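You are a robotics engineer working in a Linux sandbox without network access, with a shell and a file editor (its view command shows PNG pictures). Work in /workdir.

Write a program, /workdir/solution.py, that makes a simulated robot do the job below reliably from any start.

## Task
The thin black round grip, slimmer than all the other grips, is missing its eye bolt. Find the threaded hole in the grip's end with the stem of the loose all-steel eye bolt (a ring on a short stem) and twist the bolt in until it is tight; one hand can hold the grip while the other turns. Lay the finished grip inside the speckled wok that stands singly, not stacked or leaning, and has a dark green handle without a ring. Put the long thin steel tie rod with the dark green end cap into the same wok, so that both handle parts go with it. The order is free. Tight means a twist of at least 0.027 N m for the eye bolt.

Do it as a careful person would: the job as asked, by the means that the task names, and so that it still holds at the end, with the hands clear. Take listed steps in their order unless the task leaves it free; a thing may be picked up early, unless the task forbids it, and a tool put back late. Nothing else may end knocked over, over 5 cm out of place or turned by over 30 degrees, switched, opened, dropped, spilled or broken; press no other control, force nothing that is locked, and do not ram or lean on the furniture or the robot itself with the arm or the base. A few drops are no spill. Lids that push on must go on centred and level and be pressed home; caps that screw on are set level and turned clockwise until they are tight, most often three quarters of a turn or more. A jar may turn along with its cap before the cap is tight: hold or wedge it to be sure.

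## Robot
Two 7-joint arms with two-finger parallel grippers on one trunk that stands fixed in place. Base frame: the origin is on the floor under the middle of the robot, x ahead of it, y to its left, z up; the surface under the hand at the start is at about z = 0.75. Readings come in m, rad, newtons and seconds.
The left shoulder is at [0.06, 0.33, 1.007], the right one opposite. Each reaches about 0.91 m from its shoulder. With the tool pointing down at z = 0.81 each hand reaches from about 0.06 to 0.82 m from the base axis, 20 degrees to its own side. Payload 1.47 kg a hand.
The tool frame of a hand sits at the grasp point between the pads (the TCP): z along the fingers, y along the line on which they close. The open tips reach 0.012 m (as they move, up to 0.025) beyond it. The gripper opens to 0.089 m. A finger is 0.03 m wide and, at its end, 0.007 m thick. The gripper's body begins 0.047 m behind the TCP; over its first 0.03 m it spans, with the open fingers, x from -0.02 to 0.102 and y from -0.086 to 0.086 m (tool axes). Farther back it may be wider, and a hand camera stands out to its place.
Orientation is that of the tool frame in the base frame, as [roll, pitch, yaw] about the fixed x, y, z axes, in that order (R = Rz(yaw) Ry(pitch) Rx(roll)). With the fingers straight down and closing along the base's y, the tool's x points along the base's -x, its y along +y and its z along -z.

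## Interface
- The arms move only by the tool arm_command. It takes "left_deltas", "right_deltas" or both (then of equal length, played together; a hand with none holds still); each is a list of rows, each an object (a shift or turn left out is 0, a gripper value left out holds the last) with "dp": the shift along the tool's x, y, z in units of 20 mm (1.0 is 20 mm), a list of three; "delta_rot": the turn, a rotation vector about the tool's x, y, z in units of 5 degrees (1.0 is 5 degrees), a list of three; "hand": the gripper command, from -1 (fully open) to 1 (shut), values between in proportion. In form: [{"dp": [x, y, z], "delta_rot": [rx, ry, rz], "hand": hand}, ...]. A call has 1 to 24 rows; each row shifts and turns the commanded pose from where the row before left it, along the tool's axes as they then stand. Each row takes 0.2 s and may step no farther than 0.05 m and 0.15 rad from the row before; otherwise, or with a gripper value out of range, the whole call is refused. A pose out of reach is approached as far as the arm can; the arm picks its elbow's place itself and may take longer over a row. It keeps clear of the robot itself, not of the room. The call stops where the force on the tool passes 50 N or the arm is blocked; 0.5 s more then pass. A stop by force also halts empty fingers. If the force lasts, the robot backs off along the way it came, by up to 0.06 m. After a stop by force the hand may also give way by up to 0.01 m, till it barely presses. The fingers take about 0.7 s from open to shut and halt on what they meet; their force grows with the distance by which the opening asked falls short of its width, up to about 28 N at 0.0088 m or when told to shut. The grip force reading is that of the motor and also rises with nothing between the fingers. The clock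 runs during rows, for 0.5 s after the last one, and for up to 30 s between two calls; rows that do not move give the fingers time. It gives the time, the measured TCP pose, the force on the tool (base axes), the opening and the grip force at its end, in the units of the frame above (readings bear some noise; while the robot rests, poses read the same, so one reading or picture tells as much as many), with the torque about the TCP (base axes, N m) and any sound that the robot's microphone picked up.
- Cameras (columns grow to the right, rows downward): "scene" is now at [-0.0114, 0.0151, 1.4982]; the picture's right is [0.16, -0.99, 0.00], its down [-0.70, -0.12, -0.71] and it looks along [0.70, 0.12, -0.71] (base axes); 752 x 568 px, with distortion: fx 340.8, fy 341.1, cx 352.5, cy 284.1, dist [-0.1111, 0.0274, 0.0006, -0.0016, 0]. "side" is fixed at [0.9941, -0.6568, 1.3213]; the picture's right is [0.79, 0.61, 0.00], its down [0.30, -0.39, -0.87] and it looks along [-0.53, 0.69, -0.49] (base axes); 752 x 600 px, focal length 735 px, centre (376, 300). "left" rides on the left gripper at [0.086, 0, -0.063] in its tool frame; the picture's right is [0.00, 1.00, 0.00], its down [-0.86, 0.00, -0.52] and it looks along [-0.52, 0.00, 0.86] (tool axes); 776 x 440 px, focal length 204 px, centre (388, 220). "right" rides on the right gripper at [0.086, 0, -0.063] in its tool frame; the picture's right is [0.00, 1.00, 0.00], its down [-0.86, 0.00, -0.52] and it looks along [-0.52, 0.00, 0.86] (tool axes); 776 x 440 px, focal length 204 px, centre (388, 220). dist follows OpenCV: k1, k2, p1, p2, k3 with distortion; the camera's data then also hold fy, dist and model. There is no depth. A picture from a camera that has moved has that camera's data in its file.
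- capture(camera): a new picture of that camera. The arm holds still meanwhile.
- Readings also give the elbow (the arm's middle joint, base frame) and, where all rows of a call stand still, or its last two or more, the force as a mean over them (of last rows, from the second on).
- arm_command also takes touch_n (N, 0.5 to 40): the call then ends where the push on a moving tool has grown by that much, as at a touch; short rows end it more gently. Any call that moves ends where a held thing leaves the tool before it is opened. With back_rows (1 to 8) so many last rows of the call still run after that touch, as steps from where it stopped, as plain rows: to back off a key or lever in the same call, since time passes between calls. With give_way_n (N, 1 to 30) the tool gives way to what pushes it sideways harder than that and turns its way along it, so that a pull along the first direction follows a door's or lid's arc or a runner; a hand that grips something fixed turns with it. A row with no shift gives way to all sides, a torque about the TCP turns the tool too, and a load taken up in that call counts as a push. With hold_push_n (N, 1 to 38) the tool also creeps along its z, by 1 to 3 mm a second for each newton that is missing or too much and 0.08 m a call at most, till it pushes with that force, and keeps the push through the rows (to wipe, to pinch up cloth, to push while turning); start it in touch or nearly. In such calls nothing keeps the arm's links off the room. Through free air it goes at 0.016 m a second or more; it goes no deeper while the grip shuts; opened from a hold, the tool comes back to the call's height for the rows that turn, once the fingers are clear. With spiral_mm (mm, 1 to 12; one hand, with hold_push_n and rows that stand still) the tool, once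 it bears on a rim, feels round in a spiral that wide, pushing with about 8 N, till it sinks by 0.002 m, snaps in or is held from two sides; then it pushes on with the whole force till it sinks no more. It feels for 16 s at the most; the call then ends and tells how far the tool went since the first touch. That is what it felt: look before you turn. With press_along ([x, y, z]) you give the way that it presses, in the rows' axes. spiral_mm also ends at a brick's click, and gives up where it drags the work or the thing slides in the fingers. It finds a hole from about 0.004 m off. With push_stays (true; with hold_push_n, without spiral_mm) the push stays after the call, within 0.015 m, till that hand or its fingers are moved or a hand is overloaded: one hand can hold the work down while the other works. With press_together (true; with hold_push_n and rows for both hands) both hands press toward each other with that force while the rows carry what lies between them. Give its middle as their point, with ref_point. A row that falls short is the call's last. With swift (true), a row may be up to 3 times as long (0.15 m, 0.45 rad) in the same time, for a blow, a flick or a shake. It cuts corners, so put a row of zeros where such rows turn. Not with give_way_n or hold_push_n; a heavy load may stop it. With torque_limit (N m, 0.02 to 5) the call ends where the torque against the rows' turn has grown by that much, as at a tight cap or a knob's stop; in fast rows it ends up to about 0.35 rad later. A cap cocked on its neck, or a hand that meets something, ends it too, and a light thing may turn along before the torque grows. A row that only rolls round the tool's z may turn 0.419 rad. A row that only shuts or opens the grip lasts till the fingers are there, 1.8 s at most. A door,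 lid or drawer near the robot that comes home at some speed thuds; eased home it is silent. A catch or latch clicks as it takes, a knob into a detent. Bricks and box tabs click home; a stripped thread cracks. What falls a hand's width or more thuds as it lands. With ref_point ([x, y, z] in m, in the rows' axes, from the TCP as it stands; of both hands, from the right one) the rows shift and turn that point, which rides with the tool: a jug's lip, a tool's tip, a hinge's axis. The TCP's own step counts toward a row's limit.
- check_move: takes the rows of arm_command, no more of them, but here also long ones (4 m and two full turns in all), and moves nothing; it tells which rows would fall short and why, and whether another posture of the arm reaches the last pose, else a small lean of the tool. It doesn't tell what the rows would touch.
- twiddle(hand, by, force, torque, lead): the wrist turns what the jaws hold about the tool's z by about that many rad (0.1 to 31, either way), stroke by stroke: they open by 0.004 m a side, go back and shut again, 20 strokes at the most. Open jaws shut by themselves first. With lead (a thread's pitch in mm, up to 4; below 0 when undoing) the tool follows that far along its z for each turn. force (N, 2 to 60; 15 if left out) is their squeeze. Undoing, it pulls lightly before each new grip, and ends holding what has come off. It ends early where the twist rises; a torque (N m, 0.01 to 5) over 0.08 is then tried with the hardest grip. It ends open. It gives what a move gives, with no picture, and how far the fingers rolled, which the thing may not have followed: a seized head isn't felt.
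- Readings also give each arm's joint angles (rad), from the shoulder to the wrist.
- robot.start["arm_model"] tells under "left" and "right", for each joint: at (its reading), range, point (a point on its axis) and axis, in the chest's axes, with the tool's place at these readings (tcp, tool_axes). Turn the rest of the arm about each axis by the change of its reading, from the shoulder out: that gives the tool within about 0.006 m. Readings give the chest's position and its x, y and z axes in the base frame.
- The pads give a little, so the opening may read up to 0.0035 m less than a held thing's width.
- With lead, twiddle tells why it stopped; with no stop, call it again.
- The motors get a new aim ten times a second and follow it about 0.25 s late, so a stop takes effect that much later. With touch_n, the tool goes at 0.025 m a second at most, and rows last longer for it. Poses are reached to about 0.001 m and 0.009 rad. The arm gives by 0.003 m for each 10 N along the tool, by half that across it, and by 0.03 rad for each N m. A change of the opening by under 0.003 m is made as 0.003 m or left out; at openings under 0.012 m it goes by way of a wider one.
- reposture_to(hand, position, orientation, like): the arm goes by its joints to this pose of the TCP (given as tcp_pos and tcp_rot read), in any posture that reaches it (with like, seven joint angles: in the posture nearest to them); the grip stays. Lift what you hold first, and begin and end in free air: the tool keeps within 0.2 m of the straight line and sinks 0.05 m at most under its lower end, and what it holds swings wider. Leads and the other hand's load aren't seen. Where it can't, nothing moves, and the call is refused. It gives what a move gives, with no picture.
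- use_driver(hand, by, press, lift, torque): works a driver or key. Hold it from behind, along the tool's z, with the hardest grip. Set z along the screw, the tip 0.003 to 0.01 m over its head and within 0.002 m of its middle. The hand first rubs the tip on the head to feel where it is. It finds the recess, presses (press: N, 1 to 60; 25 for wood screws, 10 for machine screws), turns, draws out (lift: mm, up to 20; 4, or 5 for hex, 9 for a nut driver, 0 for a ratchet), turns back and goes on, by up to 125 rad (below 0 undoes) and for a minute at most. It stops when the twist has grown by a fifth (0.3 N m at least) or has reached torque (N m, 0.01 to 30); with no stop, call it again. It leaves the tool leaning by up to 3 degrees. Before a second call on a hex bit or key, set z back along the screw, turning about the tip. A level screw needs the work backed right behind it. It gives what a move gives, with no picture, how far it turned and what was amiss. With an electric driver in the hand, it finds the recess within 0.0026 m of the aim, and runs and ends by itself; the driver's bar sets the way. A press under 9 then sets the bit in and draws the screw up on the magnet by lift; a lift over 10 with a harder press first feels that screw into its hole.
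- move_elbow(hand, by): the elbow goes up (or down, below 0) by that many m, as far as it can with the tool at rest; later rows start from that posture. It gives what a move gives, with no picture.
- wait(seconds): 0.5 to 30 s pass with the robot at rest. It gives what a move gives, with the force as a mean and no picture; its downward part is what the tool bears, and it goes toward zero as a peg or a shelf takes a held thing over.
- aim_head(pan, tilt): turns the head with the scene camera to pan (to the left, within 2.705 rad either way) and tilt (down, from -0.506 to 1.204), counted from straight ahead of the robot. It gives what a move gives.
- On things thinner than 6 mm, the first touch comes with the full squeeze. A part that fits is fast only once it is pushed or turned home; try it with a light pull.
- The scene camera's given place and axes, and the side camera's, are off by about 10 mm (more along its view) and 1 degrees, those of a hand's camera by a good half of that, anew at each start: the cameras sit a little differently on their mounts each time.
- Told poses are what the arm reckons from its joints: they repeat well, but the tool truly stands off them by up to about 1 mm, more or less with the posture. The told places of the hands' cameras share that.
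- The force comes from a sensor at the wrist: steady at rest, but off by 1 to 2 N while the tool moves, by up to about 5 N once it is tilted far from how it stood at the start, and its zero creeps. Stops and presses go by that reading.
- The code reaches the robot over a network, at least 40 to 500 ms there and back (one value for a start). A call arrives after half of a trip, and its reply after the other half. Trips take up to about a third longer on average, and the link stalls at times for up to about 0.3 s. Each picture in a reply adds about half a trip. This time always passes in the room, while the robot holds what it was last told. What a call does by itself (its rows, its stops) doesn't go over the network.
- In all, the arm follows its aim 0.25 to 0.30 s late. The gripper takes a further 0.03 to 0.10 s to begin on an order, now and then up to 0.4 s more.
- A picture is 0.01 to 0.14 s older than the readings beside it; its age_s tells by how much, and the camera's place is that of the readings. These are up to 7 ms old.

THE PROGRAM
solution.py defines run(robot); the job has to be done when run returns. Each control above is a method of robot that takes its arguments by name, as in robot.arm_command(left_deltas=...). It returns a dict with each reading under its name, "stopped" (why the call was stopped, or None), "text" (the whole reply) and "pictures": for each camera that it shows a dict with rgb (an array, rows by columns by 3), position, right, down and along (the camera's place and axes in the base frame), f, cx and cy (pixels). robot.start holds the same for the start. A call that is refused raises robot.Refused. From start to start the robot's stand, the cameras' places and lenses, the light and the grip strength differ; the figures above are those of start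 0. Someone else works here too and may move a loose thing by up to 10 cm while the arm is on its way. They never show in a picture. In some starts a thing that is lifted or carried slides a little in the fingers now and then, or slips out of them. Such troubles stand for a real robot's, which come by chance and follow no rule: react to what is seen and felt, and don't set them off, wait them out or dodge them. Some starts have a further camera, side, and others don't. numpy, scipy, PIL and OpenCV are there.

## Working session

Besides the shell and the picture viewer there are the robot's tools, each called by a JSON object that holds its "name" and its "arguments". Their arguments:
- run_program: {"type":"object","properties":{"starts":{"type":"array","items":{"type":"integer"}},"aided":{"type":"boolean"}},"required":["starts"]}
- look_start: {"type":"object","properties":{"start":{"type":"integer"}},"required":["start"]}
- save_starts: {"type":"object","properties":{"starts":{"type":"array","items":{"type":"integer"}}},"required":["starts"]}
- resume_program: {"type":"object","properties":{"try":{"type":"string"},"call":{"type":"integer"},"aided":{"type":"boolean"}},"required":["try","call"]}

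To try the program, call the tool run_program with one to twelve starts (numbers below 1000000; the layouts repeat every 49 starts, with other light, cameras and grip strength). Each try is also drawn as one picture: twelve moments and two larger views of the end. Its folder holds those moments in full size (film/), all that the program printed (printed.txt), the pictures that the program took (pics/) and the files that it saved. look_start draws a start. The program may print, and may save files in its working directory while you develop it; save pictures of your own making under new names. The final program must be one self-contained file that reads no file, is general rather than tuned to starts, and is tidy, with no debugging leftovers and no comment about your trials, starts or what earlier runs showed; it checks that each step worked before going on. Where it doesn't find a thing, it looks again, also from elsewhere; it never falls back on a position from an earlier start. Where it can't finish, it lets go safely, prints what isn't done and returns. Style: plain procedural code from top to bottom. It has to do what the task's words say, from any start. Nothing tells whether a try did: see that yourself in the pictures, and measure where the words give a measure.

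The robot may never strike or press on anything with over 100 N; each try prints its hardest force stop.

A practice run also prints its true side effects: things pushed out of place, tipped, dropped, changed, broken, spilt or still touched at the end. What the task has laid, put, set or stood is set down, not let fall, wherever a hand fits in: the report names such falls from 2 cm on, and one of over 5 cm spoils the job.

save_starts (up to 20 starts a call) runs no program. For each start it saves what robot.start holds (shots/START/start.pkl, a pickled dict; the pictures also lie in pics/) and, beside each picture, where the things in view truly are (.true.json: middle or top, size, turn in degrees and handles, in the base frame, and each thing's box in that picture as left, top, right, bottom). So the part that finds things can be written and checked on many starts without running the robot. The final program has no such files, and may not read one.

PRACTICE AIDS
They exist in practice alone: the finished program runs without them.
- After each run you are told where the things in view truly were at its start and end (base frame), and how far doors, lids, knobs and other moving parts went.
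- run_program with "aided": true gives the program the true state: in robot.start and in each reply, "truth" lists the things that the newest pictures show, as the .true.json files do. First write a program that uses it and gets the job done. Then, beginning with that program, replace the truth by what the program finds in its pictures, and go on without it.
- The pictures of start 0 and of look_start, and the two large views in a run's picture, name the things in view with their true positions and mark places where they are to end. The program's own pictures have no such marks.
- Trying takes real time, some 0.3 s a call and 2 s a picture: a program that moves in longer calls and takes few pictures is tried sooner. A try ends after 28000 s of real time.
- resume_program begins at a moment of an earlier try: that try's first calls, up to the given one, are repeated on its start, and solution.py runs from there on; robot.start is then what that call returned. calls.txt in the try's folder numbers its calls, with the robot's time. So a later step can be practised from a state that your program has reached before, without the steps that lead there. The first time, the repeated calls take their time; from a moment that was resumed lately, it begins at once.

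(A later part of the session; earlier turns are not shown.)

View /workdir/view/a.png

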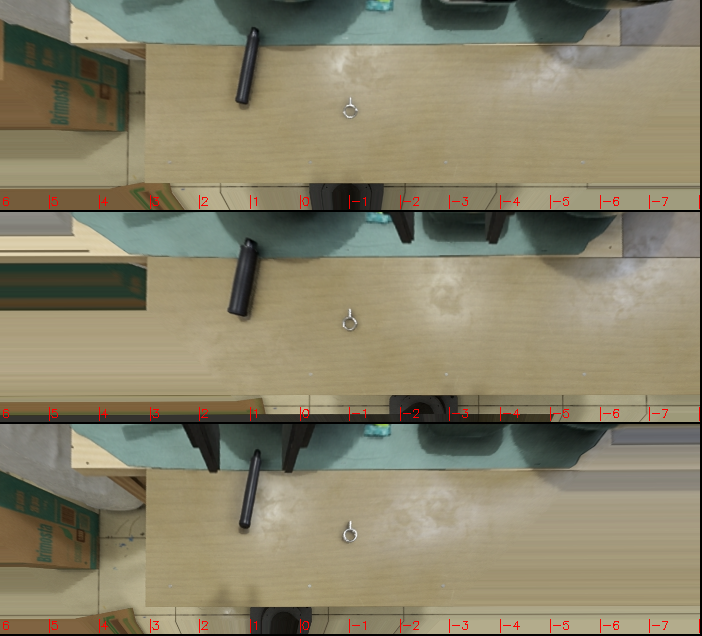

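```bash
cd /workdir; cat dev/main.py
```

```text
"""Screws the loose eye bolt into the thin grip and lays the tie rod and the grip into the single speckled wok.

The left hand looks, picks and carries. It passes the eye bolt to the right hand, stem down, and holds the grip upright
while the right hand feels for the hole and turns the bolt in. Lengths are in metres, those of drawings in millimetres.
"""
import cv2
import numpy as np
from scipy.spatial.transform import Rotation

TABLE = 0.75
WOK_RADIUS, WOK_RIM = 0.157, TABLE + 0.088
UP = np.array([0.0, 0.0, 1.0])
FULL_OPENING = 0.089
FINGERTIP = np.array([0.0135, 0.049, 0.012])
WOOD, STEEL, BLACK, GREEN = (155, 143, 118), (205, 205, 205), (50, 50, 54), (45, 85, 85)

# Each thing is drawn from above, along the axis from its ring or blunt end to its thin end. On that axis the hand
# looks from "look" and grasps at "hold", and "middle" is half way along it.
THINGS = {
    'tie rod': dict(frame=(-48, 100, 22), rings=[-29], bars=[(-15, 19, 14, GREEN), (19, 99, 1.8, STEEL)],
                    height=0.014, channel=0, weights=(1, 3), pitch=0.002, least=0.7,
                    look=0.06, hold=0.002, middle=0.027, berth=0.02,
                    opening=0.048, clearance=0.004, width=0.028, slack=0.003, rough={}),
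    'eye bolt': dict(frame=(-22, 34, 22), rings=[0], bars=[(13, 28, 1.8, STEEL)],
                     height=0.003, channel=0, weights=(0, 1), pitch=0.0015, least=0.58,
                     look=0.02, hold=0.009, middle=0.006, berth=-0.03,
                     opening=0.041, clearance=0.0, width=0.029, slack=0.003,
                     rough=dict(opening=0.055, clearance=0.001, width=0.036, slack=0.01)),
    'grip': dict(frame=(-82, 86, 20), rings=[], bars=[(-74, 60, 11, BLACK), (60, 77, 6.5, BLACK)],
                 height=0.011, channel=1, weights=(1, 0), pitch=0.003, least=0.75,
                 look=0.03, hold=-0.031, middle=-0.016, berth=0.08,
                 opening=0.043, clearance=0.003, width=0.022, slack=0.003, rough={}),
}

# The left hand works level, with its x up; the right hand points down and closes along the left hand's z.
LEVEL_YAW = np.radians(-100)
TURNING_YAW = LEVEL_YAW - np.pi / 2
RING_IN_LEFT = np.array([0.009, 0.0, 0.0225])
AXIS_DEPTH, HOVER_HEIGHT, TURNING_HEIGHT = 0.0155, 0.115, 0.077
WIRE = 0.0046
TIGHT = 0.12
FAINT = 0.82

NOW = {}
KNOWN = {'threaded': False, 'chances': 0}
HELD = {}
SIDE = {'left': 1, 'right': -1}


class Trouble(Exception):
    """A step did not work."""


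class Hidden(Trouble):
    """A thing cannot be seen, or the fingers cannot get at it."""


# ---------------------------------------------------------------------------------------------------------- moving

def heading(angle):
    return np.array([np.cos(angle), np.sin(angle), 0.0])


def wrap(angle):
    return (angle + np.pi) % (2 * np.pi) - np.pi


def at_height(point, height):
    return np.array([point[0], point[1], height])


def pointing_down(yaw):
    return np.c_[heading(yaw), heading(yaw - np.pi / 2), -UP]


def pose(hand):
    return np.array(NOW[hand + '_tcp_pos']), Rotation.from_euler('xyz', NOW[hand + '_tcp_rot']).as_matrix()


def from_shoulder(hand, point):
    """The level distance and the bearing of a point from that hand's shoulder."""
    ahead, aside = point[0] - 0.06, point[1] - 0.33 * SIDE[hand]
    return np.hypot(ahead, aside), np.arctan2(aside, ahead)


def command(robot, hand, rows, **options):
    """Plays the rows and tells whether all of them ran."""
    for first in range(0, len(rows), 24):
        NOW.update(robot.arm_command(**{hand + '_deltas': rows[first:first + 24]}, **options))
        if NOW['stopped']:
            return False
    return True


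def glide(robot, hand, target, axes=None, step=0.04, **options):
    position, present = pose(hand)
    turn = np.zeros(3) if axes is None else Rotation.from_matrix(present.T @ axes).as_rotvec()
    count = int(max(np.linalg.norm(target - position) / step, np.linalg.norm(turn) / 0.14)) + 1
    rows = []
    for done in range(count):
        frame = present @ Rotation.from_rotvec(turn * done / count).as_matrix()
        rows.append({'dp': (frame.T @ (target - position) / count / 0.02).tolist(),
                     'delta_rot': (np.degrees(turn) / count / 5).tolist()})
    return command(robot, hand, rows, **options)


def move(robot, hand, target, axes=None, step=0.04, within=0.01):
    for _ in range(3):
        if not glide(robot, hand, target, axes, step):
            raise Trouble('the %s hand was stopped on its way' % hand)
        if np.linalg.norm(pose(hand)[0] - target) < within:
            return
    if np.linalg.norm(pose(hand)[0] - target) > max(within, 0.004):
        raise Trouble('the %s hand cannot reach its aim' % hand)


def travel(robot, hand, target, yaw=None, within=0.01):
    """Goes to the target pointing down, turning the way round that the wrist allows."""
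    position, present = pose(hand)
    side, bearing = SIDE[hand], from_shoulder(hand, target)[1]
    if yaw is None:
        yaw = np.pi + side * max(0, side * bearing + 0.4)
    start = np.arctan2(present[1, 1], present[0, 1]) + np.pi / 2
    if present[2, 2] > -0.7:
        move(robot, hand, position, pointing_down(start))
    wrist = NOW[hand + '_joint angles'][6] - side * (bearing - from_shoulder(hand, position)[1])
    turn = side * (wrap(wrist + side * (yaw - start)) - wrist)
    legs = int(abs(turn) / 2.5) + 1
    for leg in range(1, legs):
        move(robot, hand, position + (target - position) * leg / legs, pointing_down(start + turn * leg / legs))
    move(robot, hand, target, pointing_down(yaw), within=within)


def park(robot, hand):
    travel(robot, hand, np.array([0.32, 0.48 * SIDE[hand], TABLE + 0.27]))


def make_room(robot, y):
    """Takes the right hand aside, low over the table, if the left one could not work at y otherwise."""
    if pose('right')[0][1] > y - 0.19:
        travel(robot, 'right', np.array([KNOWN['wok'][0] - 0.34, y - 0.22, TABLE + 0.11]))


def shift(robot, hand, by, step=0.015):
    move(robot, hand, pose(hand)[0] + by, step=step)


def touch_down(robot, hand, lowest, step=0.003, force=1.5):
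    """Lowers the hand gently and tells whether it met something."""
    return not glide(robot, hand, at_height(pose(hand)[0], lowest), step=step, touch_n=force)


def jaws(robot, hand, opening):
    HELD.pop(hand, None)
    command(robot, hand, [{'hand': 1 - 2 * opening / FULL_OPENING}])


def holds(hand):
    return hand in HELD and NOW[hand + '_grip_width'] > 0.002


def check_hold(hand, width, slack=0.003):
    if abs(NOW[hand + '_grip_width'] - width) > slack:
        raise Trouble('the %s hand has no good hold' % hand)


def clasp(robot, hand, name, width, slack=0.003):
    if width < 0.008:
        jaws(robot, hand, 0.008)
    jaws(robot, hand, 0)
    HELD[hand] = name
    check_hold(hand, width, slack)


# ---------------------------------------------------------------------------------------------------------- seeing

def find_fingertip(grey, side):
    outline = np.array([[-6, 0], [6, 0], [7, 2], [9.5, 3], [13, 17], [-16.5, 17]]) * [-side, 1] + [18, 7]
    shape = cv2.fillPoly(np.ones((96, 144), np.float32), [np.int32(outline * 4)], 0)
    left, top = grey.shape[1] // 2 + side * 100 - 60, grey.shape[0] // 2 + 5
    window = cv2.resize(grey[top:top + 100, left:left + 120], None, fx=4, fy=4, interpolation=cv2.INTER_CUBIC)
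    _, score, _, corner = cv2.minMaxLoc(cv2.matchTemplate(window, cv2.GaussianBlur(shape, (0, 0), 3), cv2.TM_CCOEFF_NORMED))
    return score, np.array(corner) / 4 + [left + 18, top + 7]


def calibrate(robot, hand):
    """Works out how a hand's camera sits on its mount from where it sees the open fingertips."""
    jaws(robot, hand, FULL_OPENING)
    brightest = 0
    for count, (x, y) in enumerate([(0.31, -0.02), (0.33, 0.06), (0.29, 0.14), (0.36, 0.1), (0.27, 0.0)]):
        travel(robot, hand, np.array([x, y * SIDE[hand], TABLE + 0.17]))
        picture = robot.capture(camera=hand)['pictures'][hand]
        brightest = np.maximum(brightest, np.float32(picture['rgb']).mean(axis=2))
        (first_score, first), (second_score, second) = find_fingertip(brightest, -1), find_fingertip(brightest, 1)
        if count and min(first_score, second_score) > 0.85:
            break
    else:
        raise Trouble('the %s camera does not show the fingertips clearly' % hand)
    depth = picture['f'] * 2 * FINGERTIP[1] / np.linalg.norm(second - first)
    seen = np.append(((first + second) / 2 - [picture['cx'], picture['cy']]) / picture['f'], 1) * depth
    position, axes = pose(hand)
    told = np.array([picture['right'], picture['down'], picture['along']])
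    roll = Rotation.from_rotvec(UP * np.arctan2(*(second - first)[::-1])).as_matrix()
    KNOWN[hand + ' mount'] = roll, told @ (position + axes @ (FINGERTIP * [1, 0, 1]) - picture['position']) - roll.T @ seen


def look(robot, hand='left'):
    picture = robot.capture(camera=hand)['pictures'][hand]
    told = np.array([picture['right'], picture['down'], picture['along']])
    roll, offset = KNOWN[hand + ' mount']
    lens = np.array([[picture['f'], 0, picture['cx'] - 0.5], [0, picture['f'], picture['cy'] - 0.5], [0, 0, 1]])
    return {'rgb': np.float32(picture['rgb']), 'position': picture['position'] + told.T @ offset, 'lens': lens @ roll @ told}


def flat_view(view, corner, across, down, size):
    """The picture laid on a plane: its pixel (column, row) shows the point corner + column * across + row * down."""
    warp = view['lens'] @ np.c_[across, down, corner - view['position']]
    return cv2.warpPerspective(view['rgb'], warp, size, flags=cv2.INTER_LINEAR | cv2.WARP_INVERSE_MAP,
                               borderMode=cv2.BORDER_REPLICATE)


def drawing(thing, pitch):
    back, front, side = thing['frame']
    columns, rows = round((front - back) / pitch / 1000), round(2 * side / pitch / 1000)
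    x, y = np.meshgrid(back + (np.arange(4 * columns) - 1.5) * pitch * 250, (np.arange(4 * rows) - 1.5) * pitch * 250 - side)
    image = np.full(x.shape + (3,), WOOD, np.float32)
    for start, end, half_width, colour in thing['bars']:
        image[(x > start) & (x < end) & (abs(y) < half_width)] = colour
    for middle in thing['rings']:
        image[abs(np.hypot(x - middle, y) - 12.5) < 1.8] = STEEL
    return cv2.GaussianBlur(cv2.resize(image, (columns, rows), interpolation=cv2.INTER_AREA), (0, 0), 0.7)


def marks(image, thing, pitch):
    """What a thing is known by: bodies darker than both their sides, and the thin bright lines of steel."""
    light = np.log(cv2.GaussianBlur(image, (0, 0), max(0.4, 0.0007 / pitch)) + 10)
    bodies = cv2.morphologyEx(light[..., thing['channel']], cv2.MORPH_BLACKHAT, np.ones((2 * round(0.019 / pitch) + 1, 1)))
    width = 2 * round(0.004 / pitch) + 1
    lines = cv2.morphologyEx(light[..., 2], cv2.MORPH_TOPHAT, cv2.getStructuringElement(cv2.MORPH_ELLIPSE, (width, width)))
    return np.dstack([light[..., thing['channel']] * thing['weights'][0], np.minimum(lines, 0.2) * thing['weights'][1]])


def best_match(view, thing, middle, reach, angles, pitch):
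    """The score, place and heading that fit the thing best on the free table before the wok."""
    template = marks(drawing(thing, pitch), thing, pitch)
    back, _, side = np.array(thing['frame']) / 1000
    steps = pitch * np.arange(-round(reach / pitch), round(reach / pitch) + 1)
    size = (len(steps) + template.shape[1] - 1, len(steps) + template.shape[0] - 1)
    middle = at_height(middle, TABLE + thing['height'])
    best = (-1, middle, 0)
    for angle in angles:
        along, across = heading(angle), heading(angle + np.pi / 2)
        corner = middle + along * (steps[0] + back) + across * (steps[0] - side)
        flat = flat_view(view, corner, along * pitch, across * pitch, size)
        scores = cv2.matchTemplate(marks(flat, thing, pitch), template, cv2.TM_CCOEFF_NORMED)
        before_wok = KNOWN['wok'][0] - (middle[0] + steps * along[0] + steps[:, None] * across[0])
        scores[(before_wok < 0.15) | (before_wok > 0.465)] = -1
        _, score, _, (column, row) = cv2.minMaxLoc(scores)
        if score > best[0]:
            best = (score, middle + steps[column] * along + steps[row] * across, angle)
    return best


def locate(view, name, middle, reach):
    thing = THINGS[name]
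    _, place, _ = best_match(view, thing, middle, reach, np.radians(np.arange(0, 360, 10)), thing['pitch'])
    _, place, angle = best_match(view, thing, place, 0.015, np.radians(np.arange(0, 360, 3)), 0.001)
    return best_match(view, thing, place, 0.002, angle + np.radians(np.arange(-6, 6.1, 0.5)), 0.0005)


def locate_wok(view, middle, reach, least):
    """Only a wok that stands singly has a whole, level rim at one wok's height above the table."""
    pitch = 0.002
    margin, count = round(WOK_RADIUS / pitch) + 2, 2 * round(reach / pitch)
    corner = at_height(np.array(middle) - reach, WOK_RIM)
    flat = flat_view(view, corner - [margin * pitch, margin * pitch, 0], [pitch, 0, 0], [0, pitch, 0], (count + 2 * margin,) * 2)
    light = np.log(cv2.GaussianBlur(flat.mean(axis=2), (0, 0), 0.7) + 10)
    scores = np.zeros((count, count))
    for angle in np.radians(np.arange(0, 360, 4)):
        rim, inside = (np.int32(np.round(heading(angle) * radius / pitch)) + margin for radius in (WOK_RADIUS, WOK_RADIUS - 0.006))
        rise = light[rim[1]:, rim[0]:][:count, :count] - light[inside[1]:, inside[0]:][:count, :count]
        scores += np.clip(rise / 0.25, -1, 1) / 90
    _, score, _, (column, row) = cv2.minMaxLoc(scores)
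    return corner + [column * pitch, row * pitch, 0] if score > least else None


def wok_contents(view, wok):
    """The line along which something coloured already lies in the wok: its offset from the middle and its heading."""
    pitch, half = 0.002, 50
    flat = flat_view(view, at_height(wok - half * pitch, TABLE + 0.016), [pitch, 0, 0], [0, pitch, 0], (2 * half, 2 * half))
    rows, columns = np.nonzero(np.ptp(flat, axis=2) > np.maximum(45, 0.45 * flat.max(axis=2)))
    points = (np.c_[columns, rows] - half) * pitch
    points = points[np.linalg.norm(points, axis=1) < half * pitch]
    if len(points) < 50:
        return 0.03, -np.pi / 2
    along = np.linalg.eigh(np.cov(points.T))[1][:, 1]
    yaw = np.arctan2(-abs(along[1]), -along[0] * np.sign(along[1]))
    return points.mean(axis=0) @ heading(yaw + np.pi / 2)[:2], yaw


def find_wok(robot):
    leaning = Rotation.from_rotvec([0, -0.26, 0]).as_matrix() @ pointing_down(np.pi)
    for x, y in [(0.56, 0.1), (0.55, 0.22), (0.5, -0.02), (0.46, 0.1)]:
        move(robot, 'left', np.array([x, y, TABLE + 0.35]), leaning)
        view = look(robot)
        wok = locate_wok(view, (0.7, 0.05), 0.4, 0.75)
        if wok is not None:
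            KNOWN['wok'], KNOWN['contents'] = wok, wok_contents(view, wok)
            return
    raise Trouble('no wok that stands singly is to be seen')


def search(robot, name, first=0):
    lookouts = [(0.39, 0.0, 0.28), (0.36, -0.22, 0.24), (0.36, 0.18, 0.2), (0.46, -0.08, 0.2), (0.3, -0.08, 0.2)]
    matches = []
    for lookout in lookouts[first:] + lookouts[:first]:
        make_room(robot, lookout[1])
        travel(robot, 'left', np.array(lookout) + TABLE * UP)
        matches.append(locate(look(robot), name, lookout, 0.45))
        if matches[-1][0] > THINGS[name]['least']:
            break
    score, place, angle = max(matches, key=lambda match: match[0])
    if score < THINGS[name]['least'] * FAINT:
        raise Hidden('the %s is not to be seen on the table' % name)
    return place, angle


# ------------------------------------------------------------------------------------------------ picking and laying

def anyhow(name, place, angle, wanted):
    """The place and heading to go by if it does not matter which way round the thing sits in the fingers."""
    thing = THINGS[name]
    if name == 'eye bolt':
        return place + heading(angle) * thing['middle'] - heading(wanted) * thing['hold'], wanted
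    return place, angle if np.cos(angle - wanted) > 0 else angle + np.pi


def approach(robot, hand, name, place, angle, rough):
    """Brings the hand just over the thing, looking anew at each stop, and gives its place and heading."""
    thing = THINGS[name]
    close = False
    if rough:
        place, angle = anyhow(name, place, angle, 0)
    for _ in range(8):
        offset, height = (thing['hold'], 0.06) if close else (thing['look'], 0.13)
        target = at_height(place + heading(angle) * offset, TABLE + height)
        if hand == 'left':
            make_room(robot, target[1])
        travel(robot, hand, target, angle + np.pi)
        view = look(robot, hand)
        score, *found = max((locate(view, name, place, reach) for reach in (0.01, 0.12)), key=lambda match: match[0])
        if rough:
            found = anyhow(name, *found, angle)
        steady = np.linalg.norm(found[0] - place) < (0.007 if close else 0.02) and abs(wrap(found[1] - angle)) < 0.2
        if score > thing['least'] * (FAINT if steady else 1):
            if steady and close:
                return found
            (place, angle), close = found, steady
        elif close:
            close = False
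        else:
            break
    raise Hidden('the %s is not where it was seen' % name)


def grasp(robot, hand, name, found, rough=False):
    """A rough grasp keeps the hand's bulk on the robot's side of the thing; it serves only to move it."""
    thing = {**THINGS[name], **THINGS[name]['rough']} if rough else THINGS[name]
    jaws(robot, hand, 0.06)
    place, angle = approach(robot, hand, name, *found, rough)
    jaws(robot, hand, thing['opening'])
    travel(robot, hand, at_height(place + heading(angle) * thing['hold'], TABLE + 0.055), angle + np.pi, within=0.001)
    if not touch_down(robot, hand, TABLE + 0.015, step=0.002) or pose(hand)[0][2] > TABLE + 0.027 + thing['clearance']:
        shift(robot, hand, UP * 0.06)
        raise Hidden('the fingers did not get down beside the %s' % name)
    if thing['clearance']:
        shift(robot, hand, UP * thing['clearance'])
    try:
        clasp(robot, hand, name, thing['width'], thing['slack'])
    except Trouble:
        jaws(robot, hand, thing['opening'])
        shift(robot, hand, UP * 0.06)
        raise Hidden('the fingers did not close on the %s' % name)
    shift(robot, hand, UP * 0.04, step=0.01)
    check_hold(hand, thing['width'], thing['slack'])


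def set_down(robot, hand, y=None):
    """Lays what the hand holds on the table, at y or else on that thing's own place. An upright bolt is tipped over."""
    thing = THINGS[HELD[hand]]
    berth = at_height(KNOWN['wok'] + [thing['hold'] - thing['middle'] - 0.33, thing['berth'], 0], TABLE + 0.11)
    if y is not None:
        berth[1] = y
    travel(robot, hand, berth, np.pi)
    width = NOW[hand + '_grip_width']
    if width < 0.01:
        move(robot, hand, berth, Rotation.from_rotvec([0.4, 0, 0]).as_matrix() @ pointing_down(np.pi))
    touch_down(robot, hand, TABLE + 0.02, force=8)
    jaws(robot, hand, max(width + 0.015, 0.04))
    shift(robot, hand, UP * 0.08)


def pick(robot, name):
    """Takes the thing into the left hand. One that lies awkwardly, or too far right, is first fetched to the middle."""
    found = search(robot, name)
    if from_shoulder('left', found[0])[0] < 0.675:
        try:
            grasp(robot, 'left', name, found)
            return
        except Hidden:
            grasp(robot, 'left', name, search(robot, name, first=3), rough=True)
            set_down(robot, 'left')
    else:
        KNOWN['chances'] = 0
        park(robot, 'left')
        if holds('right'):
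            set_down(robot, 'right')
        if 'right mount' not in KNOWN:
            calibrate(robot, 'right')
        grasp(robot, 'right', name, found, rough=True)
        set_down(robot, 'right')
        park(robot, 'right')
    grasp(robot, 'left', name, search(robot, name))


def place_in_wok(name, gap):
    """The tool's pose over the wok, beside what lies in it, leaning outward as far as the reach demands."""
    thing = THINGS[name]
    offset, yaw = KNOWN['contents']
    target = KNOWN['wok'] + heading(yaw + np.pi / 2) * (offset - gap) + heading(yaw) * (thing['middle'] - thing['hold'])
    lean = np.clip((from_shoulder('left', target)[0] - 0.695) / 0.24, 0, 0.5)
    return target + UP * 0.047, Rotation.from_rotvec(heading(yaw) * lean).as_matrix() @ pointing_down(yaw)


def lay_in_wok(robot, name, gap):
    """Crosses the rim by feel, as the load may have tipped in the fingers, and lets go only when it rests."""
    width = THINGS[name]['width']
    over, axes = place_in_wok(name, gap)
    travel(robot, 'left', KNOWN['wok'] + [-0.28, -0.03, 0.047], KNOWN['contents'][1])
    move(robot, 'left', np.array([KNOWN['wok'][0] - 0.2, over[1], over[2]]), axes)
    if not glide(robot, 'left', over, axes, step=0.008, touch_n=2):
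        raise Trouble('the %s did not get over the rim' % name)
    wok = locate_wok(look(robot), KNOWN['wok'], 0.12, 0.55)
    if wok is not None:
        KNOWN['wok'] = wok
    over, axes = place_in_wok(name, gap)
    if np.linalg.norm(over - pose('left')[0]) > 0.015:
        move(robot, 'left', over, axes)
    move(robot, 'left', at_height(over, WOK_RIM - 0.008), axes, step=0.02)
    touched = touch_down(robot, 'left', TABLE + 0.02)
    check_hold('left', width)
    if not touched or pose('left')[0][2] > WOK_RIM - 0.025:
        raise Trouble('the %s did not come to rest in the wok' % name)
    jaws(robot, 'left', width + 0.008)
    move(robot, 'left', over + UP * 0.02, axes, step=0.02)


# --------------------------------------------------------------------------------------------------- fitting the bolt

def hold_level(robot):
    """Brings the left hand over the middle of the table and turns it so that its load stands upright."""
    spot = np.array([KNOWN['wok'][0] - 0.32, -0.02, TABLE + 0.125])
    travel(robot, 'left', spot, np.pi)
    move(robot, 'left', spot, np.c_[UP, np.cross(heading(LEVEL_YAW), UP), heading(LEVEL_YAW)], within=0.002)
    check_hold('left', THINGS[HELD['left']]['width'])
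    return pose('left')


def bring_right(robot, target):
    travel(robot, 'right', target + [0, -0.06, 0.02], TURNING_YAW)
    travel(robot, 'right', target, TURNING_YAW, within=0.0008)


def hand_over_bolt(robot):
    """Passes the bolt by its ring to the right hand and notes that hand's offset from the left with the stem in line."""
    left, axes = hold_level(robot)
    ring = left + axes @ RING_IN_LEFT
    jaws(robot, 'right', 0.025)
    bring_right(robot, ring + UP * 0.048)
    if not touch_down(robot, 'right', ring[2] + 0.026, step=0.002):
        raise Trouble('the right hand did not meet the left fingers')
    shift(robot, 'right', UP * 0.001)
    clasp(robot, 'right', 'eye bolt', WIRE, 0.001)

    # The left fingers clamp the stem, which straightens it, while the right ones take a deeper hold.
    jaws(robot, 'left', 0.04)
    shift(robot, 'right', UP * 0.025 + axes[:, 2] * (AXIS_DEPTH - RING_IN_LEFT[2]))
    check_hold('right', WIRE, 0.001)
    clasp(robot, 'left', 'eye bolt', WIRE, 0.0015)
    jaws(robot, 'right', 0.02)
    shift(robot, 'right', UP * -0.014)
    clasp(robot, 'right', 'eye bolt', WIRE, 0.001)
    KNOWN['in line'], KNOWN['chances'] = pose('right')[0] - pose('left')[0], 2
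    jaws(robot, 'left', 0.06)
    shift(robot, 'right', UP * 0.025)


def turn_right(robot, angle, degrees_a_row, **options):
    count = int(abs(np.degrees(angle)) / degrees_a_row) + 1
    return command(robot, 'right', [{'delta_rot': [0, 0, np.degrees(angle) / count / 5]}] * count, **options)


def start_thread(robot, over):
    """Feels the stem into the hole, turns it under a light push and pulls to learn whether the thread has caught.

    Gives the height of the hand at which it did.
    """
    for spiral in (4, 7):
        travel(robot, 'right', over, TURNING_YAW, within=0.0008)
        check_hold('right', WIRE, 0.001)
        weight = NOW['right_force'][2]
        if not touch_down(robot, 'right', over[2] - 0.06, step=0.002):
            break
        command(robot, 'right', [{}] * 2, hold_push_n=6, spiral_mm=spiral)
        turn_right(robot, np.pi, 12, hold_push_n=4)
        depth = pose('right')[0][2]
        for _ in range(12):
            shift(robot, 'right', UP * 0.0015)
            if NOW['right_force'][2] < weight - 1.5:
                return depth
            if pose('right')[0][2] > depth + 0.005:
                break
        move(robot, 'right', at_height(pose('right')[0], over[2]))
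    raise Trouble('the thread did not catch')


def snug_up(robot, idle_twist):
    """Turns on in small steps and tells whether the bolt resists as a tight one does."""
    for _ in range(8):
        command(robot, 'right', [{'delta_rot': [0, 0, 0.6]}, {}, {}])
        if NOW['right_ft_torque'][2] > idle_twist + TIGHT:
            return True
    return False


def screw_in(robot, height):
    """Turns the bolt by half turns, centring the hand on the bolt by the side force of each."""
    first_force = None
    KNOWN['threaded'] = False
    for _ in range(20):
        last_force = np.array(NOW['right_force'])
        jaws(robot, 'right', 0.044)
        idle_force, idle_twist = np.array(NOW['right_force']), NOW['right_ft_torque'][2]
        mean_force = ((idle_force if first_force is None else first_force) + last_force) / 2 - idle_force
        move(robot, 'right', at_height(pose('right')[0] + np.clip(mean_force / 1400, -0.002, 0.002), height))
        if NOW['right_joint angles'][6] > 0.3:
            turn_right(robot, -np.pi, 22)
        clasp(robot, 'right', 'eye bolt', WIRE, 0.004)
        KNOWN['threaded'] = True
        check_hold('left', THINGS['grip']['width'])
        first_force = np.array(NOW['right_force'])
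        if not turn_right(robot, 1.0 - NOW['right_joint angles'][6], 8, torque_limit=0.06) and snug_up(robot, idle_twist):
            return
    raise Trouble('the bolt does not get tight')


# ------------------------------------------------------------------------------------------------------------ the job

def get_ready(robot):
    park(robot, 'right')
    calibrate(robot, 'left')
    find_wok(robot)


def put_tie_rod(robot):
    pick(robot, 'tie rod')
    lay_in_wok(robot, 'tie rod', 0.044)


def pick_bolt(robot):
    try:
        pick(robot, 'eye bolt')
    except Hidden:
        pick(robot, 'grip')
        y = pose('left')[0][1]
        set_down(robot, 'left', y + 0.12 if y < 0.05 else y - 0.12)
        pick(robot, 'eye bolt')


def fit_bolt(robot):
    if not holds('right') and not KNOWN['threaded']:
        KNOWN['chances'] = 0
        pick_bolt(robot)
        hand_over_bolt(robot)
    pick(robot, 'grip')
    left, _ = hold_level(robot)
    over = at_height(left + KNOWN['in line'], left[2] + HOVER_HEIGHT)
    height = left[2] + TURNING_HEIGHT
    if KNOWN['threaded']:
        jaws(robot, 'right', 0.044)
        bring_right(robot, over + UP * 0.015)
    else:
        KNOWN['chances'] -= 1
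        check_hold('right', WIRE, 0.001)
        bring_right(robot, over)
        height = min(height, start_thread(robot, over) - 0.001)
    screw_in(robot, height)
    jaws(robot, 'right', 0.044)
    shift(robot, 'right', UP * 0.05)
    park(robot, 'right')


def put_grip(robot):
    if not holds('left'):
        pick(robot, 'grip')
    lay_in_wok(robot, 'grip', 0.074)


def recover(robot):
    """Parts the hands and lays down what they hold; a bolt that has chances left to find the hole stays in the right hand."""
    if np.linalg.norm(pose('right')[0] - pose('left')[0]) < 0.15:
        if holds('right') and (KNOWN['threaded'] or holds('left') and HELD['left'] == 'eye bolt'):
            jaws(robot, 'right', 0.044 if KNOWN['threaded'] else 0.02)
        shift(robot, 'right', UP * 0.05)
        make_room(robot, pose('left')[0][1])
    position = pose('left')[0]
    if position[2] < WOK_RIM + 0.03:
        move(robot, 'left', at_height(position, WOK_RIM + 0.047), step=0.02)
    if holds('left'):
        if position[0] > KNOWN['wok'][0] - 0.21:
            shift(robot, 'left', np.array([-0.03, 0, 0.07]))
            shift(robot, 'left', np.array([KNOWN['wok'][0] - 0.25 - position[0], 0, 0]), step=0.04)
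        set_down(robot, 'left')
    if holds('right') and KNOWN['chances'] < 1:
        park(robot, 'left')
        set_down(robot, 'right')
    if not holds('right'):
        park(robot, 'right')


def persist(robot, step, tries):
    for count in range(tries):
        try:
            if count:
                recover(robot)
            step(robot)
            return True
        except (Trouble, robot.Refused) as trouble:
            print('Setback:', trouble)
    return False


def withdraw(robot):
    KNOWN['chances'] = 0
    recover(robot)
    travel(robot, 'left', np.array([0.38, 0.2, TABLE + 0.3]))


def run(robot):
    NOW.update(robot.start)
    steps = [(get_ready, 2, 'finding the wok'), (put_tie_rod, 6, 'putting the tie rod into the wok'),
             (fit_bolt, 14, 'screwing the eye bolt tight'), (put_grip, 6, 'laying the grip into the wok')]
    while steps and persist(robot, *steps[0][:2]):
        steps.pop(0)
    persist(robot, withdraw, 2)
    print('Not done: ' + ', '.join(step[2] for step in steps) if steps else 'All done.')
```

```bash
cd /workdir; cat dev/gs.py; echo ------; cat dev/off.py; echo -----; cat dev/tail.py; echo -----; cat dev/mkstress.py; ls dev runs
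```

```text
exec(open('/workdir/dev/off.py').read())
from multiprocessing import Pool
cv2.setNumThreads(1)
CASES=[('020_start22',[83,85,87,89,91,95,97,99],-10),('020_start22',range(47,70),180),('018_start25',[440,443,445,448],180),('019_start28',[65],-90),('017_start19',[63,67,69],0),
('018_start21',range(60,72),0),('018_start22',range(60,72),0),('018_start23',range(60,72),0),('018_start26',range(60,72),0),('018_start29',range(60,72),0),('017_start14',range(60,72),0),('017_start18',range(60,72),0)]
def job(c):
    L=load(c[0]);out=[]
    for i in c[1]:
        t,r,p=L[i]
        if not p or 'time' in r:continue
        v=view(L,i);th=M.THINGS['grip']
        T=[np.array(x['centre']) for x in r['truth'] if x['name']=='thin round grip']
        if not T:continue
        s,pl,a=M.locate(v,'grip',tcp(L,i),0.45 if t=='search' else 0.12)
        s2=M.best_match(v,th,pl,0.012,a+np.pi+np.radians([-1,0,1]),0.001)[0]-M.best_match(v,th,pl,0.012,a+np.radians([-1,0,1]),0.001)[0]
        d=T[0]-pl
        out.append('%s%d %.2f/%.3f d%.0f,%.0f%s'%(t[0],i,s,-s2,d@M.heading(a)*1e3,d@M.heading(a+np.pi/2)*1e3,'' if np.cos(a-np.radians(c[2]))>0 else ' FLIP'))
    return c[0]+' '+' | '.join(out)
print('\n'.join(Pool(2).map(job,CASES)))
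------
import sys;sys.path.insert(0,'/workdir/dev')
from lv import *
import main as M
from scipy.spatial.transform import Rotation
np.set_printoptions(precision=1,suppress=True,linewidth=200)
class Fake:
    def __init__(s,p):s.p=p
    def capture(s,camera):return {'pictures':s.p}
def view(L,i):
    t,r,p=L[i];M.KNOWN.update(r['known']);h='left' if 'left' in p else 'right'
    return M.look(Fake(p),h)
def raw(v,name,middle,reach):
    th=M.THINGS[name]
    _,place,_=M.best_match(v,th,middle,reach,np.radians(np.arange(0,360,10)),th['pitch'])
    _,place,a=M.best_match(v,th,place,0.015,np.radians(np.arange(0,360,3)),0.001)
    return M.best_match(v,th,place,0.002,a+np.radians(np.arange(-6,6.1,0.5)),0.0005)
def tcp(L,i,h='left'):
    return np.array([q for _,q,_ in L[:i] if 'time' in q][-1][h+'_tcp_pos'])
-----


import inspect, pickle, traceback
_LOG = []
class _Proxy:
    def __init__(self, robot):
        self._r = robot; self.start = robot.start; self.Refused = robot.Refused
        _LOG.append(('start', {k: v for k, v in robot.start.items() if k != 'pictures'}, robot.start.get('pictures', {})))
    def __getattr__(self, name):
        def call(**kw):
            stack = [f.function for f in inspect.stack(0)[1:] if f.filename.endswith('solution.py')]
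            r = getattr(self._r, name)(**kw)
            d = {k: v for k, v in r.items() if k != 'pictures'}
            d['call'] = name; d['args'] = kw; d['stack'] = stack[::-1]; d['known'] = dict(KNOWN)
            _LOG.append((stack[2] if name == 'capture' and stack[0] == 'look' and stack[1] == 'x' else stack[1] if stack[0] == 'look' else stack[0], d, r.get('pictures', {})))
            return r
        return call
_run = run
def run(robot):
    try:
        _run(_Proxy(robot))
    except Exception as e:
        print('EXC', repr(e)[:200], [f.name for f in traceback.extract_tb(e.__traceback__)][1:])
    finally:
        pickle.dump(_LOG, open('log.pkl', 'wb'))
-----
import sys
open('solution.py','w').write(open('dev/main.py').read()+open('dev/stress.py').read().replace('CASES_HERE',sys.argv[1])+open('dev/tail.py').read())
dev:
brief.py
chk.py
e1.py
e10.py
e11.py
e12.py
e2.py
e3.py
e4.py
e5.py
e6.py
e7.py
e8.py
e9.py
gs.py
kin.py
lib0.py
lib1.py
lv.py
main.py
main_v17.py
main_v18.py
main_v20.py
mkstress.py
mont.py
off.py
rod.py
scores.pkl
scores.py
slips.py
stress.py
t1.py
tail.py
tr.py
v0.py
v1.py
vis.py

runs:
003_start0
004_start0
005_start0
006_start0
007_start0
008_start0
009_start0
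010_start0
011_start0
012_start1
012_start2
012_start3
012_start4
013_start10
013_start5
013_start6
013_start7
013_start8
013_start9
014_start5
014_start7
014_start9
015_start1
016_start11
016_start12
016_start13
016_start15
017_start14
017_start16
017_start17
017_start18
017_start19
017_start20
018_start19
018_start21
018_start22
018_start23
018_start24
018_start25
018_start26
018_start27
018_start28
018_start29
018_start30
018_start31
019_start28
019_start29
019_start30
019_start31
020_start21
020_start22
020_start26
020_start30
```

```bash
cd /workdir; python3 - <<'E'
s=open('dev/main.py').read()
s=s.replace("np.dstack([light[..., thing['channel']] * thing['weights'][0],","np.dstack([np.minimum(bodies, 0.7) * thing['weights'][0],")
open('dev/main.py','w').write(s)
E
time python3 dev/gs.py; cat dev/scores.py; cat dev/lv.py; cat dev/stress.py; nproc
```

```text
020_start22 s83 0.71/0.014 d55,-241 | s85 0.81/-0.004 d8,13 | s87 0.84/0.009 d-17,0 FLIP | s89 0.68/0.022 d2,9 | s91 0.79/0.005 d10,12 | a95 0.94/0.016 d2,1 | a97 0.86/0.006 d-21,-1 FLIP | a99 0.93/0.015 d1,1
020_start22 s51 0.92/0.059 d-1,-1 | a55 0.91/0.010 d1,-1 | a58 0.93/0.013 d2,0 | a60 0.91/0.005 d-10,-0 FLIP | a63 0.91/0.007 d1,-2 | a66 0.92/0.010 d2,0 | a68 0.91/0.009 d-10,0 FLIP
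018_start25 a440 0.93/0.041 d-2,0 | a443 0.90/0.018 d3,2 | a445 0.91/0.009 d2,1 | a448 0.93/0.036 d-1,0
019_start28 s65 0.69/0.015 d-29,-270 FLIP
017_start19 s63 0.90/0.046 d2,-2 | a67 0.96/0.064 d1,1 | a69 0.76/0.027 d2,2
018_start21 s63 0.89/0.047 d-0,-1 | a67 0.95/0.063 d-1,0 | a69 0.59/0.040 d-27,-11 FLIP | a71 0.89/0.070 d-1,1
018_start22 s63 0.93/0.030 d4,-2 | a66 0.43/0.037 d214,111 FLIP | a69 0.96/0.065 d1,0 | a71 0.92/0.006 d-0,0
018_start23 s65 0.93/0.034 d1,-0 | a69 0.96/0.062 d1,1 | a71 0.92/0.012 d-6,1
018_start26 s64 0.94/0.029 d-0,-2 | a68 0.95/0.064 d-1,-1 | a70 0.91/0.003 d-10,0 FLIP
018_start29 s64 0.94/0.035 d2,-2 | a68 0.96/0.060 d0,-0 | a70 0.92/0.007 d-5,-0
017_start14 s66 0.96/0.051 d-2,-1 | a70 0.96/0.061 d-2,-0
017_start18 s63 0.88/0.057 d-1,-2 | a67 0.96/0.064 d-1,0 | a69 0.92/0.007 d-1,-0
exec(open('/workdir/dev/off.py').read())
from multiprocessing import Pool
cv2.setNumThreads(1)
TN={'grip':'thin round grip','eye bolt':'eye bolt','tie rod':'tie rod end cap'}
def job(run):
    L=load(run);out=[];tr={}
    for i,(t,r,p) in enumerate(L):
        if t=='search' and p and len([o for o in out])<30:
            v=view(L,i)
            for name in TN:
                s,pl,a=M.locate(v,name,tcp(L,i),0.45)
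                T=[np.array(x['centre']) for x in r.get('truth',[]) if x['name']==TN[name]] if 'truth' in r else []
                d=min([np.linalg.norm((c-pl)[:2]) for c in T]+[9])
                out.append((run,i,name,round(s,2),round(d*1e3),(pl[:2]-M.KNOWN['wok'][:2]).round(3).tolist()))
    return out
runs=[r.split('/')[-1] for g in sys.argv[1:] for r in sorted(glob.glob('/workdir/runs/'+g))]
res=sum(Pool(8).map(job,runs),[])
pickle.dump(res,open('/workdir/dev/scores.pkl','wb'))
for name in TN:
    tp=sorted(o[3] for o in res if o[2]==name and o[4]<15);fp=sorted([o for o in res if o[2]==name and o[4]>=15],key=lambda o:-o[3])
    print(name,'true',len(tp),tp[:6],tp[-1:],'false',len(fp))
    for o in fp[:6]:print('   ',o)
import sys,cv2,numpy as np,pickle,glob
def load(run): return pickle.load(open(f'/workdir/runs/{run}/log.pkl','rb'))
def pics(L,tag,cam='left'):
    return [(p[cam],r) for t,r,p in L if t==tag and cam in p]
def sheet(ims,cols,out='/workdir/view/a.png'):
    ims=[cv2.cvtColor(i,cv2.COLOR_GRAY2RGB) if i.ndim==2 else i for i in ims]
    H=max(i.shape[0] for i in ims);W=max(i.shape[1] for i in ims)
    ims=[cv2.copyMakeBorder(np.ascontiguousarray(i),0,H-i.shape[0]+2,0,W-i.shape[1]+2,0) for i in ims]
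    while len(ims)%cols:ims.append(np.zeros_like(ims[0]))
    cv2.imwrite(out,np.vstack([np.hstack(ims[k:k+cols]) for k in range(0,len(ims),cols)])[:,:,::-1])
def cut(i,crop,sc,label=''):
    if crop:i=i[crop[1]:crop[3],crop[0]:crop[2]]
    i=cv2.resize(i,None,fx=sc,fy=sc,interpolation=cv2.INTER_CUBIC if sc>1 else cv2.INTER_AREA)
    cv2.putText(i,label,(3,14),0,.5,(255,0,0),1);return i
if __name__=='__main__':
    # lv.py cols scale runglob tag:cam[@crop] ...
    cols,sc=int(sys.argv[1]),float(sys.argv[2]);ims=[]
    for run in sorted(sum([glob.glob('/workdir/runs/'+g) for g in sys.argv[3].split(',')],[])):
        run=run.split('/')[-1];L=load(run)
        for a in sys.argv[4:]:
            crop=None
            if '@' in a:a,c=a.split('@');crop=list(map(int,c.split(',')))
            tag,cam=(a.split(':')+['left'])[:2]
            for p,r in pics(L,tag,cam):ims.append(cut(p['rgb'],crop,sc,run+' '+tag))
    sheet(ims,cols)

# dev only: lays things at awkward poses first, then runs the job (up to STOP_AFTER)
_CASES = CASES_HERE
_job = run
def _put(robot, name, dx, dy, ang):
    pick(robot, name)
    t = THINGS[name]; ang = np.radians(ang)
    hand = 'left'
    target = at_height(KNOWN['wok'] + [dx, dy, 0] + heading(ang) * t['hold'], TABLE + 0.13)
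    make_room(robot, target[1])
    travel(robot, hand, target, ang + np.pi)
    move(robot, hand, at_height(target, TABLE + 0.06))
    touch_down(robot, hand, TABLE + 0.02)
    jaws(robot, hand, t['opening'])
    shift(robot, hand, UP * 0.08)
def run(robot):
    NOW.update(robot.start)
    get_ready(robot)
    key = int(round((KNOWN['wok'][0] - 0.687) / 0.05)), int(round((KNOWN['wok'][1] - 0.048) / 0.05))
    if any(c[0] != 'tie rod' for c in _CASES.get(key, [])):
        persist(robot, put_tie_rod, 4)
    for case in _CASES.get(key, []):
        print('CASE', case, persist(robot, lambda r: _put(r, *case), 3), round(NOW['time']))
    for name in sorted({c[0] for c in _CASES.get(key, [])}):
        def again(r):
            pick_bolt(r) if name == 'eye bolt' else pick(r, name)
            set_down(r, 'left')
        print('LAST', name, persist(robot, again, 3), round(NOW['time']))
2
real	0m30.590s
user	0m53.692s
sys	0m1.251s
```

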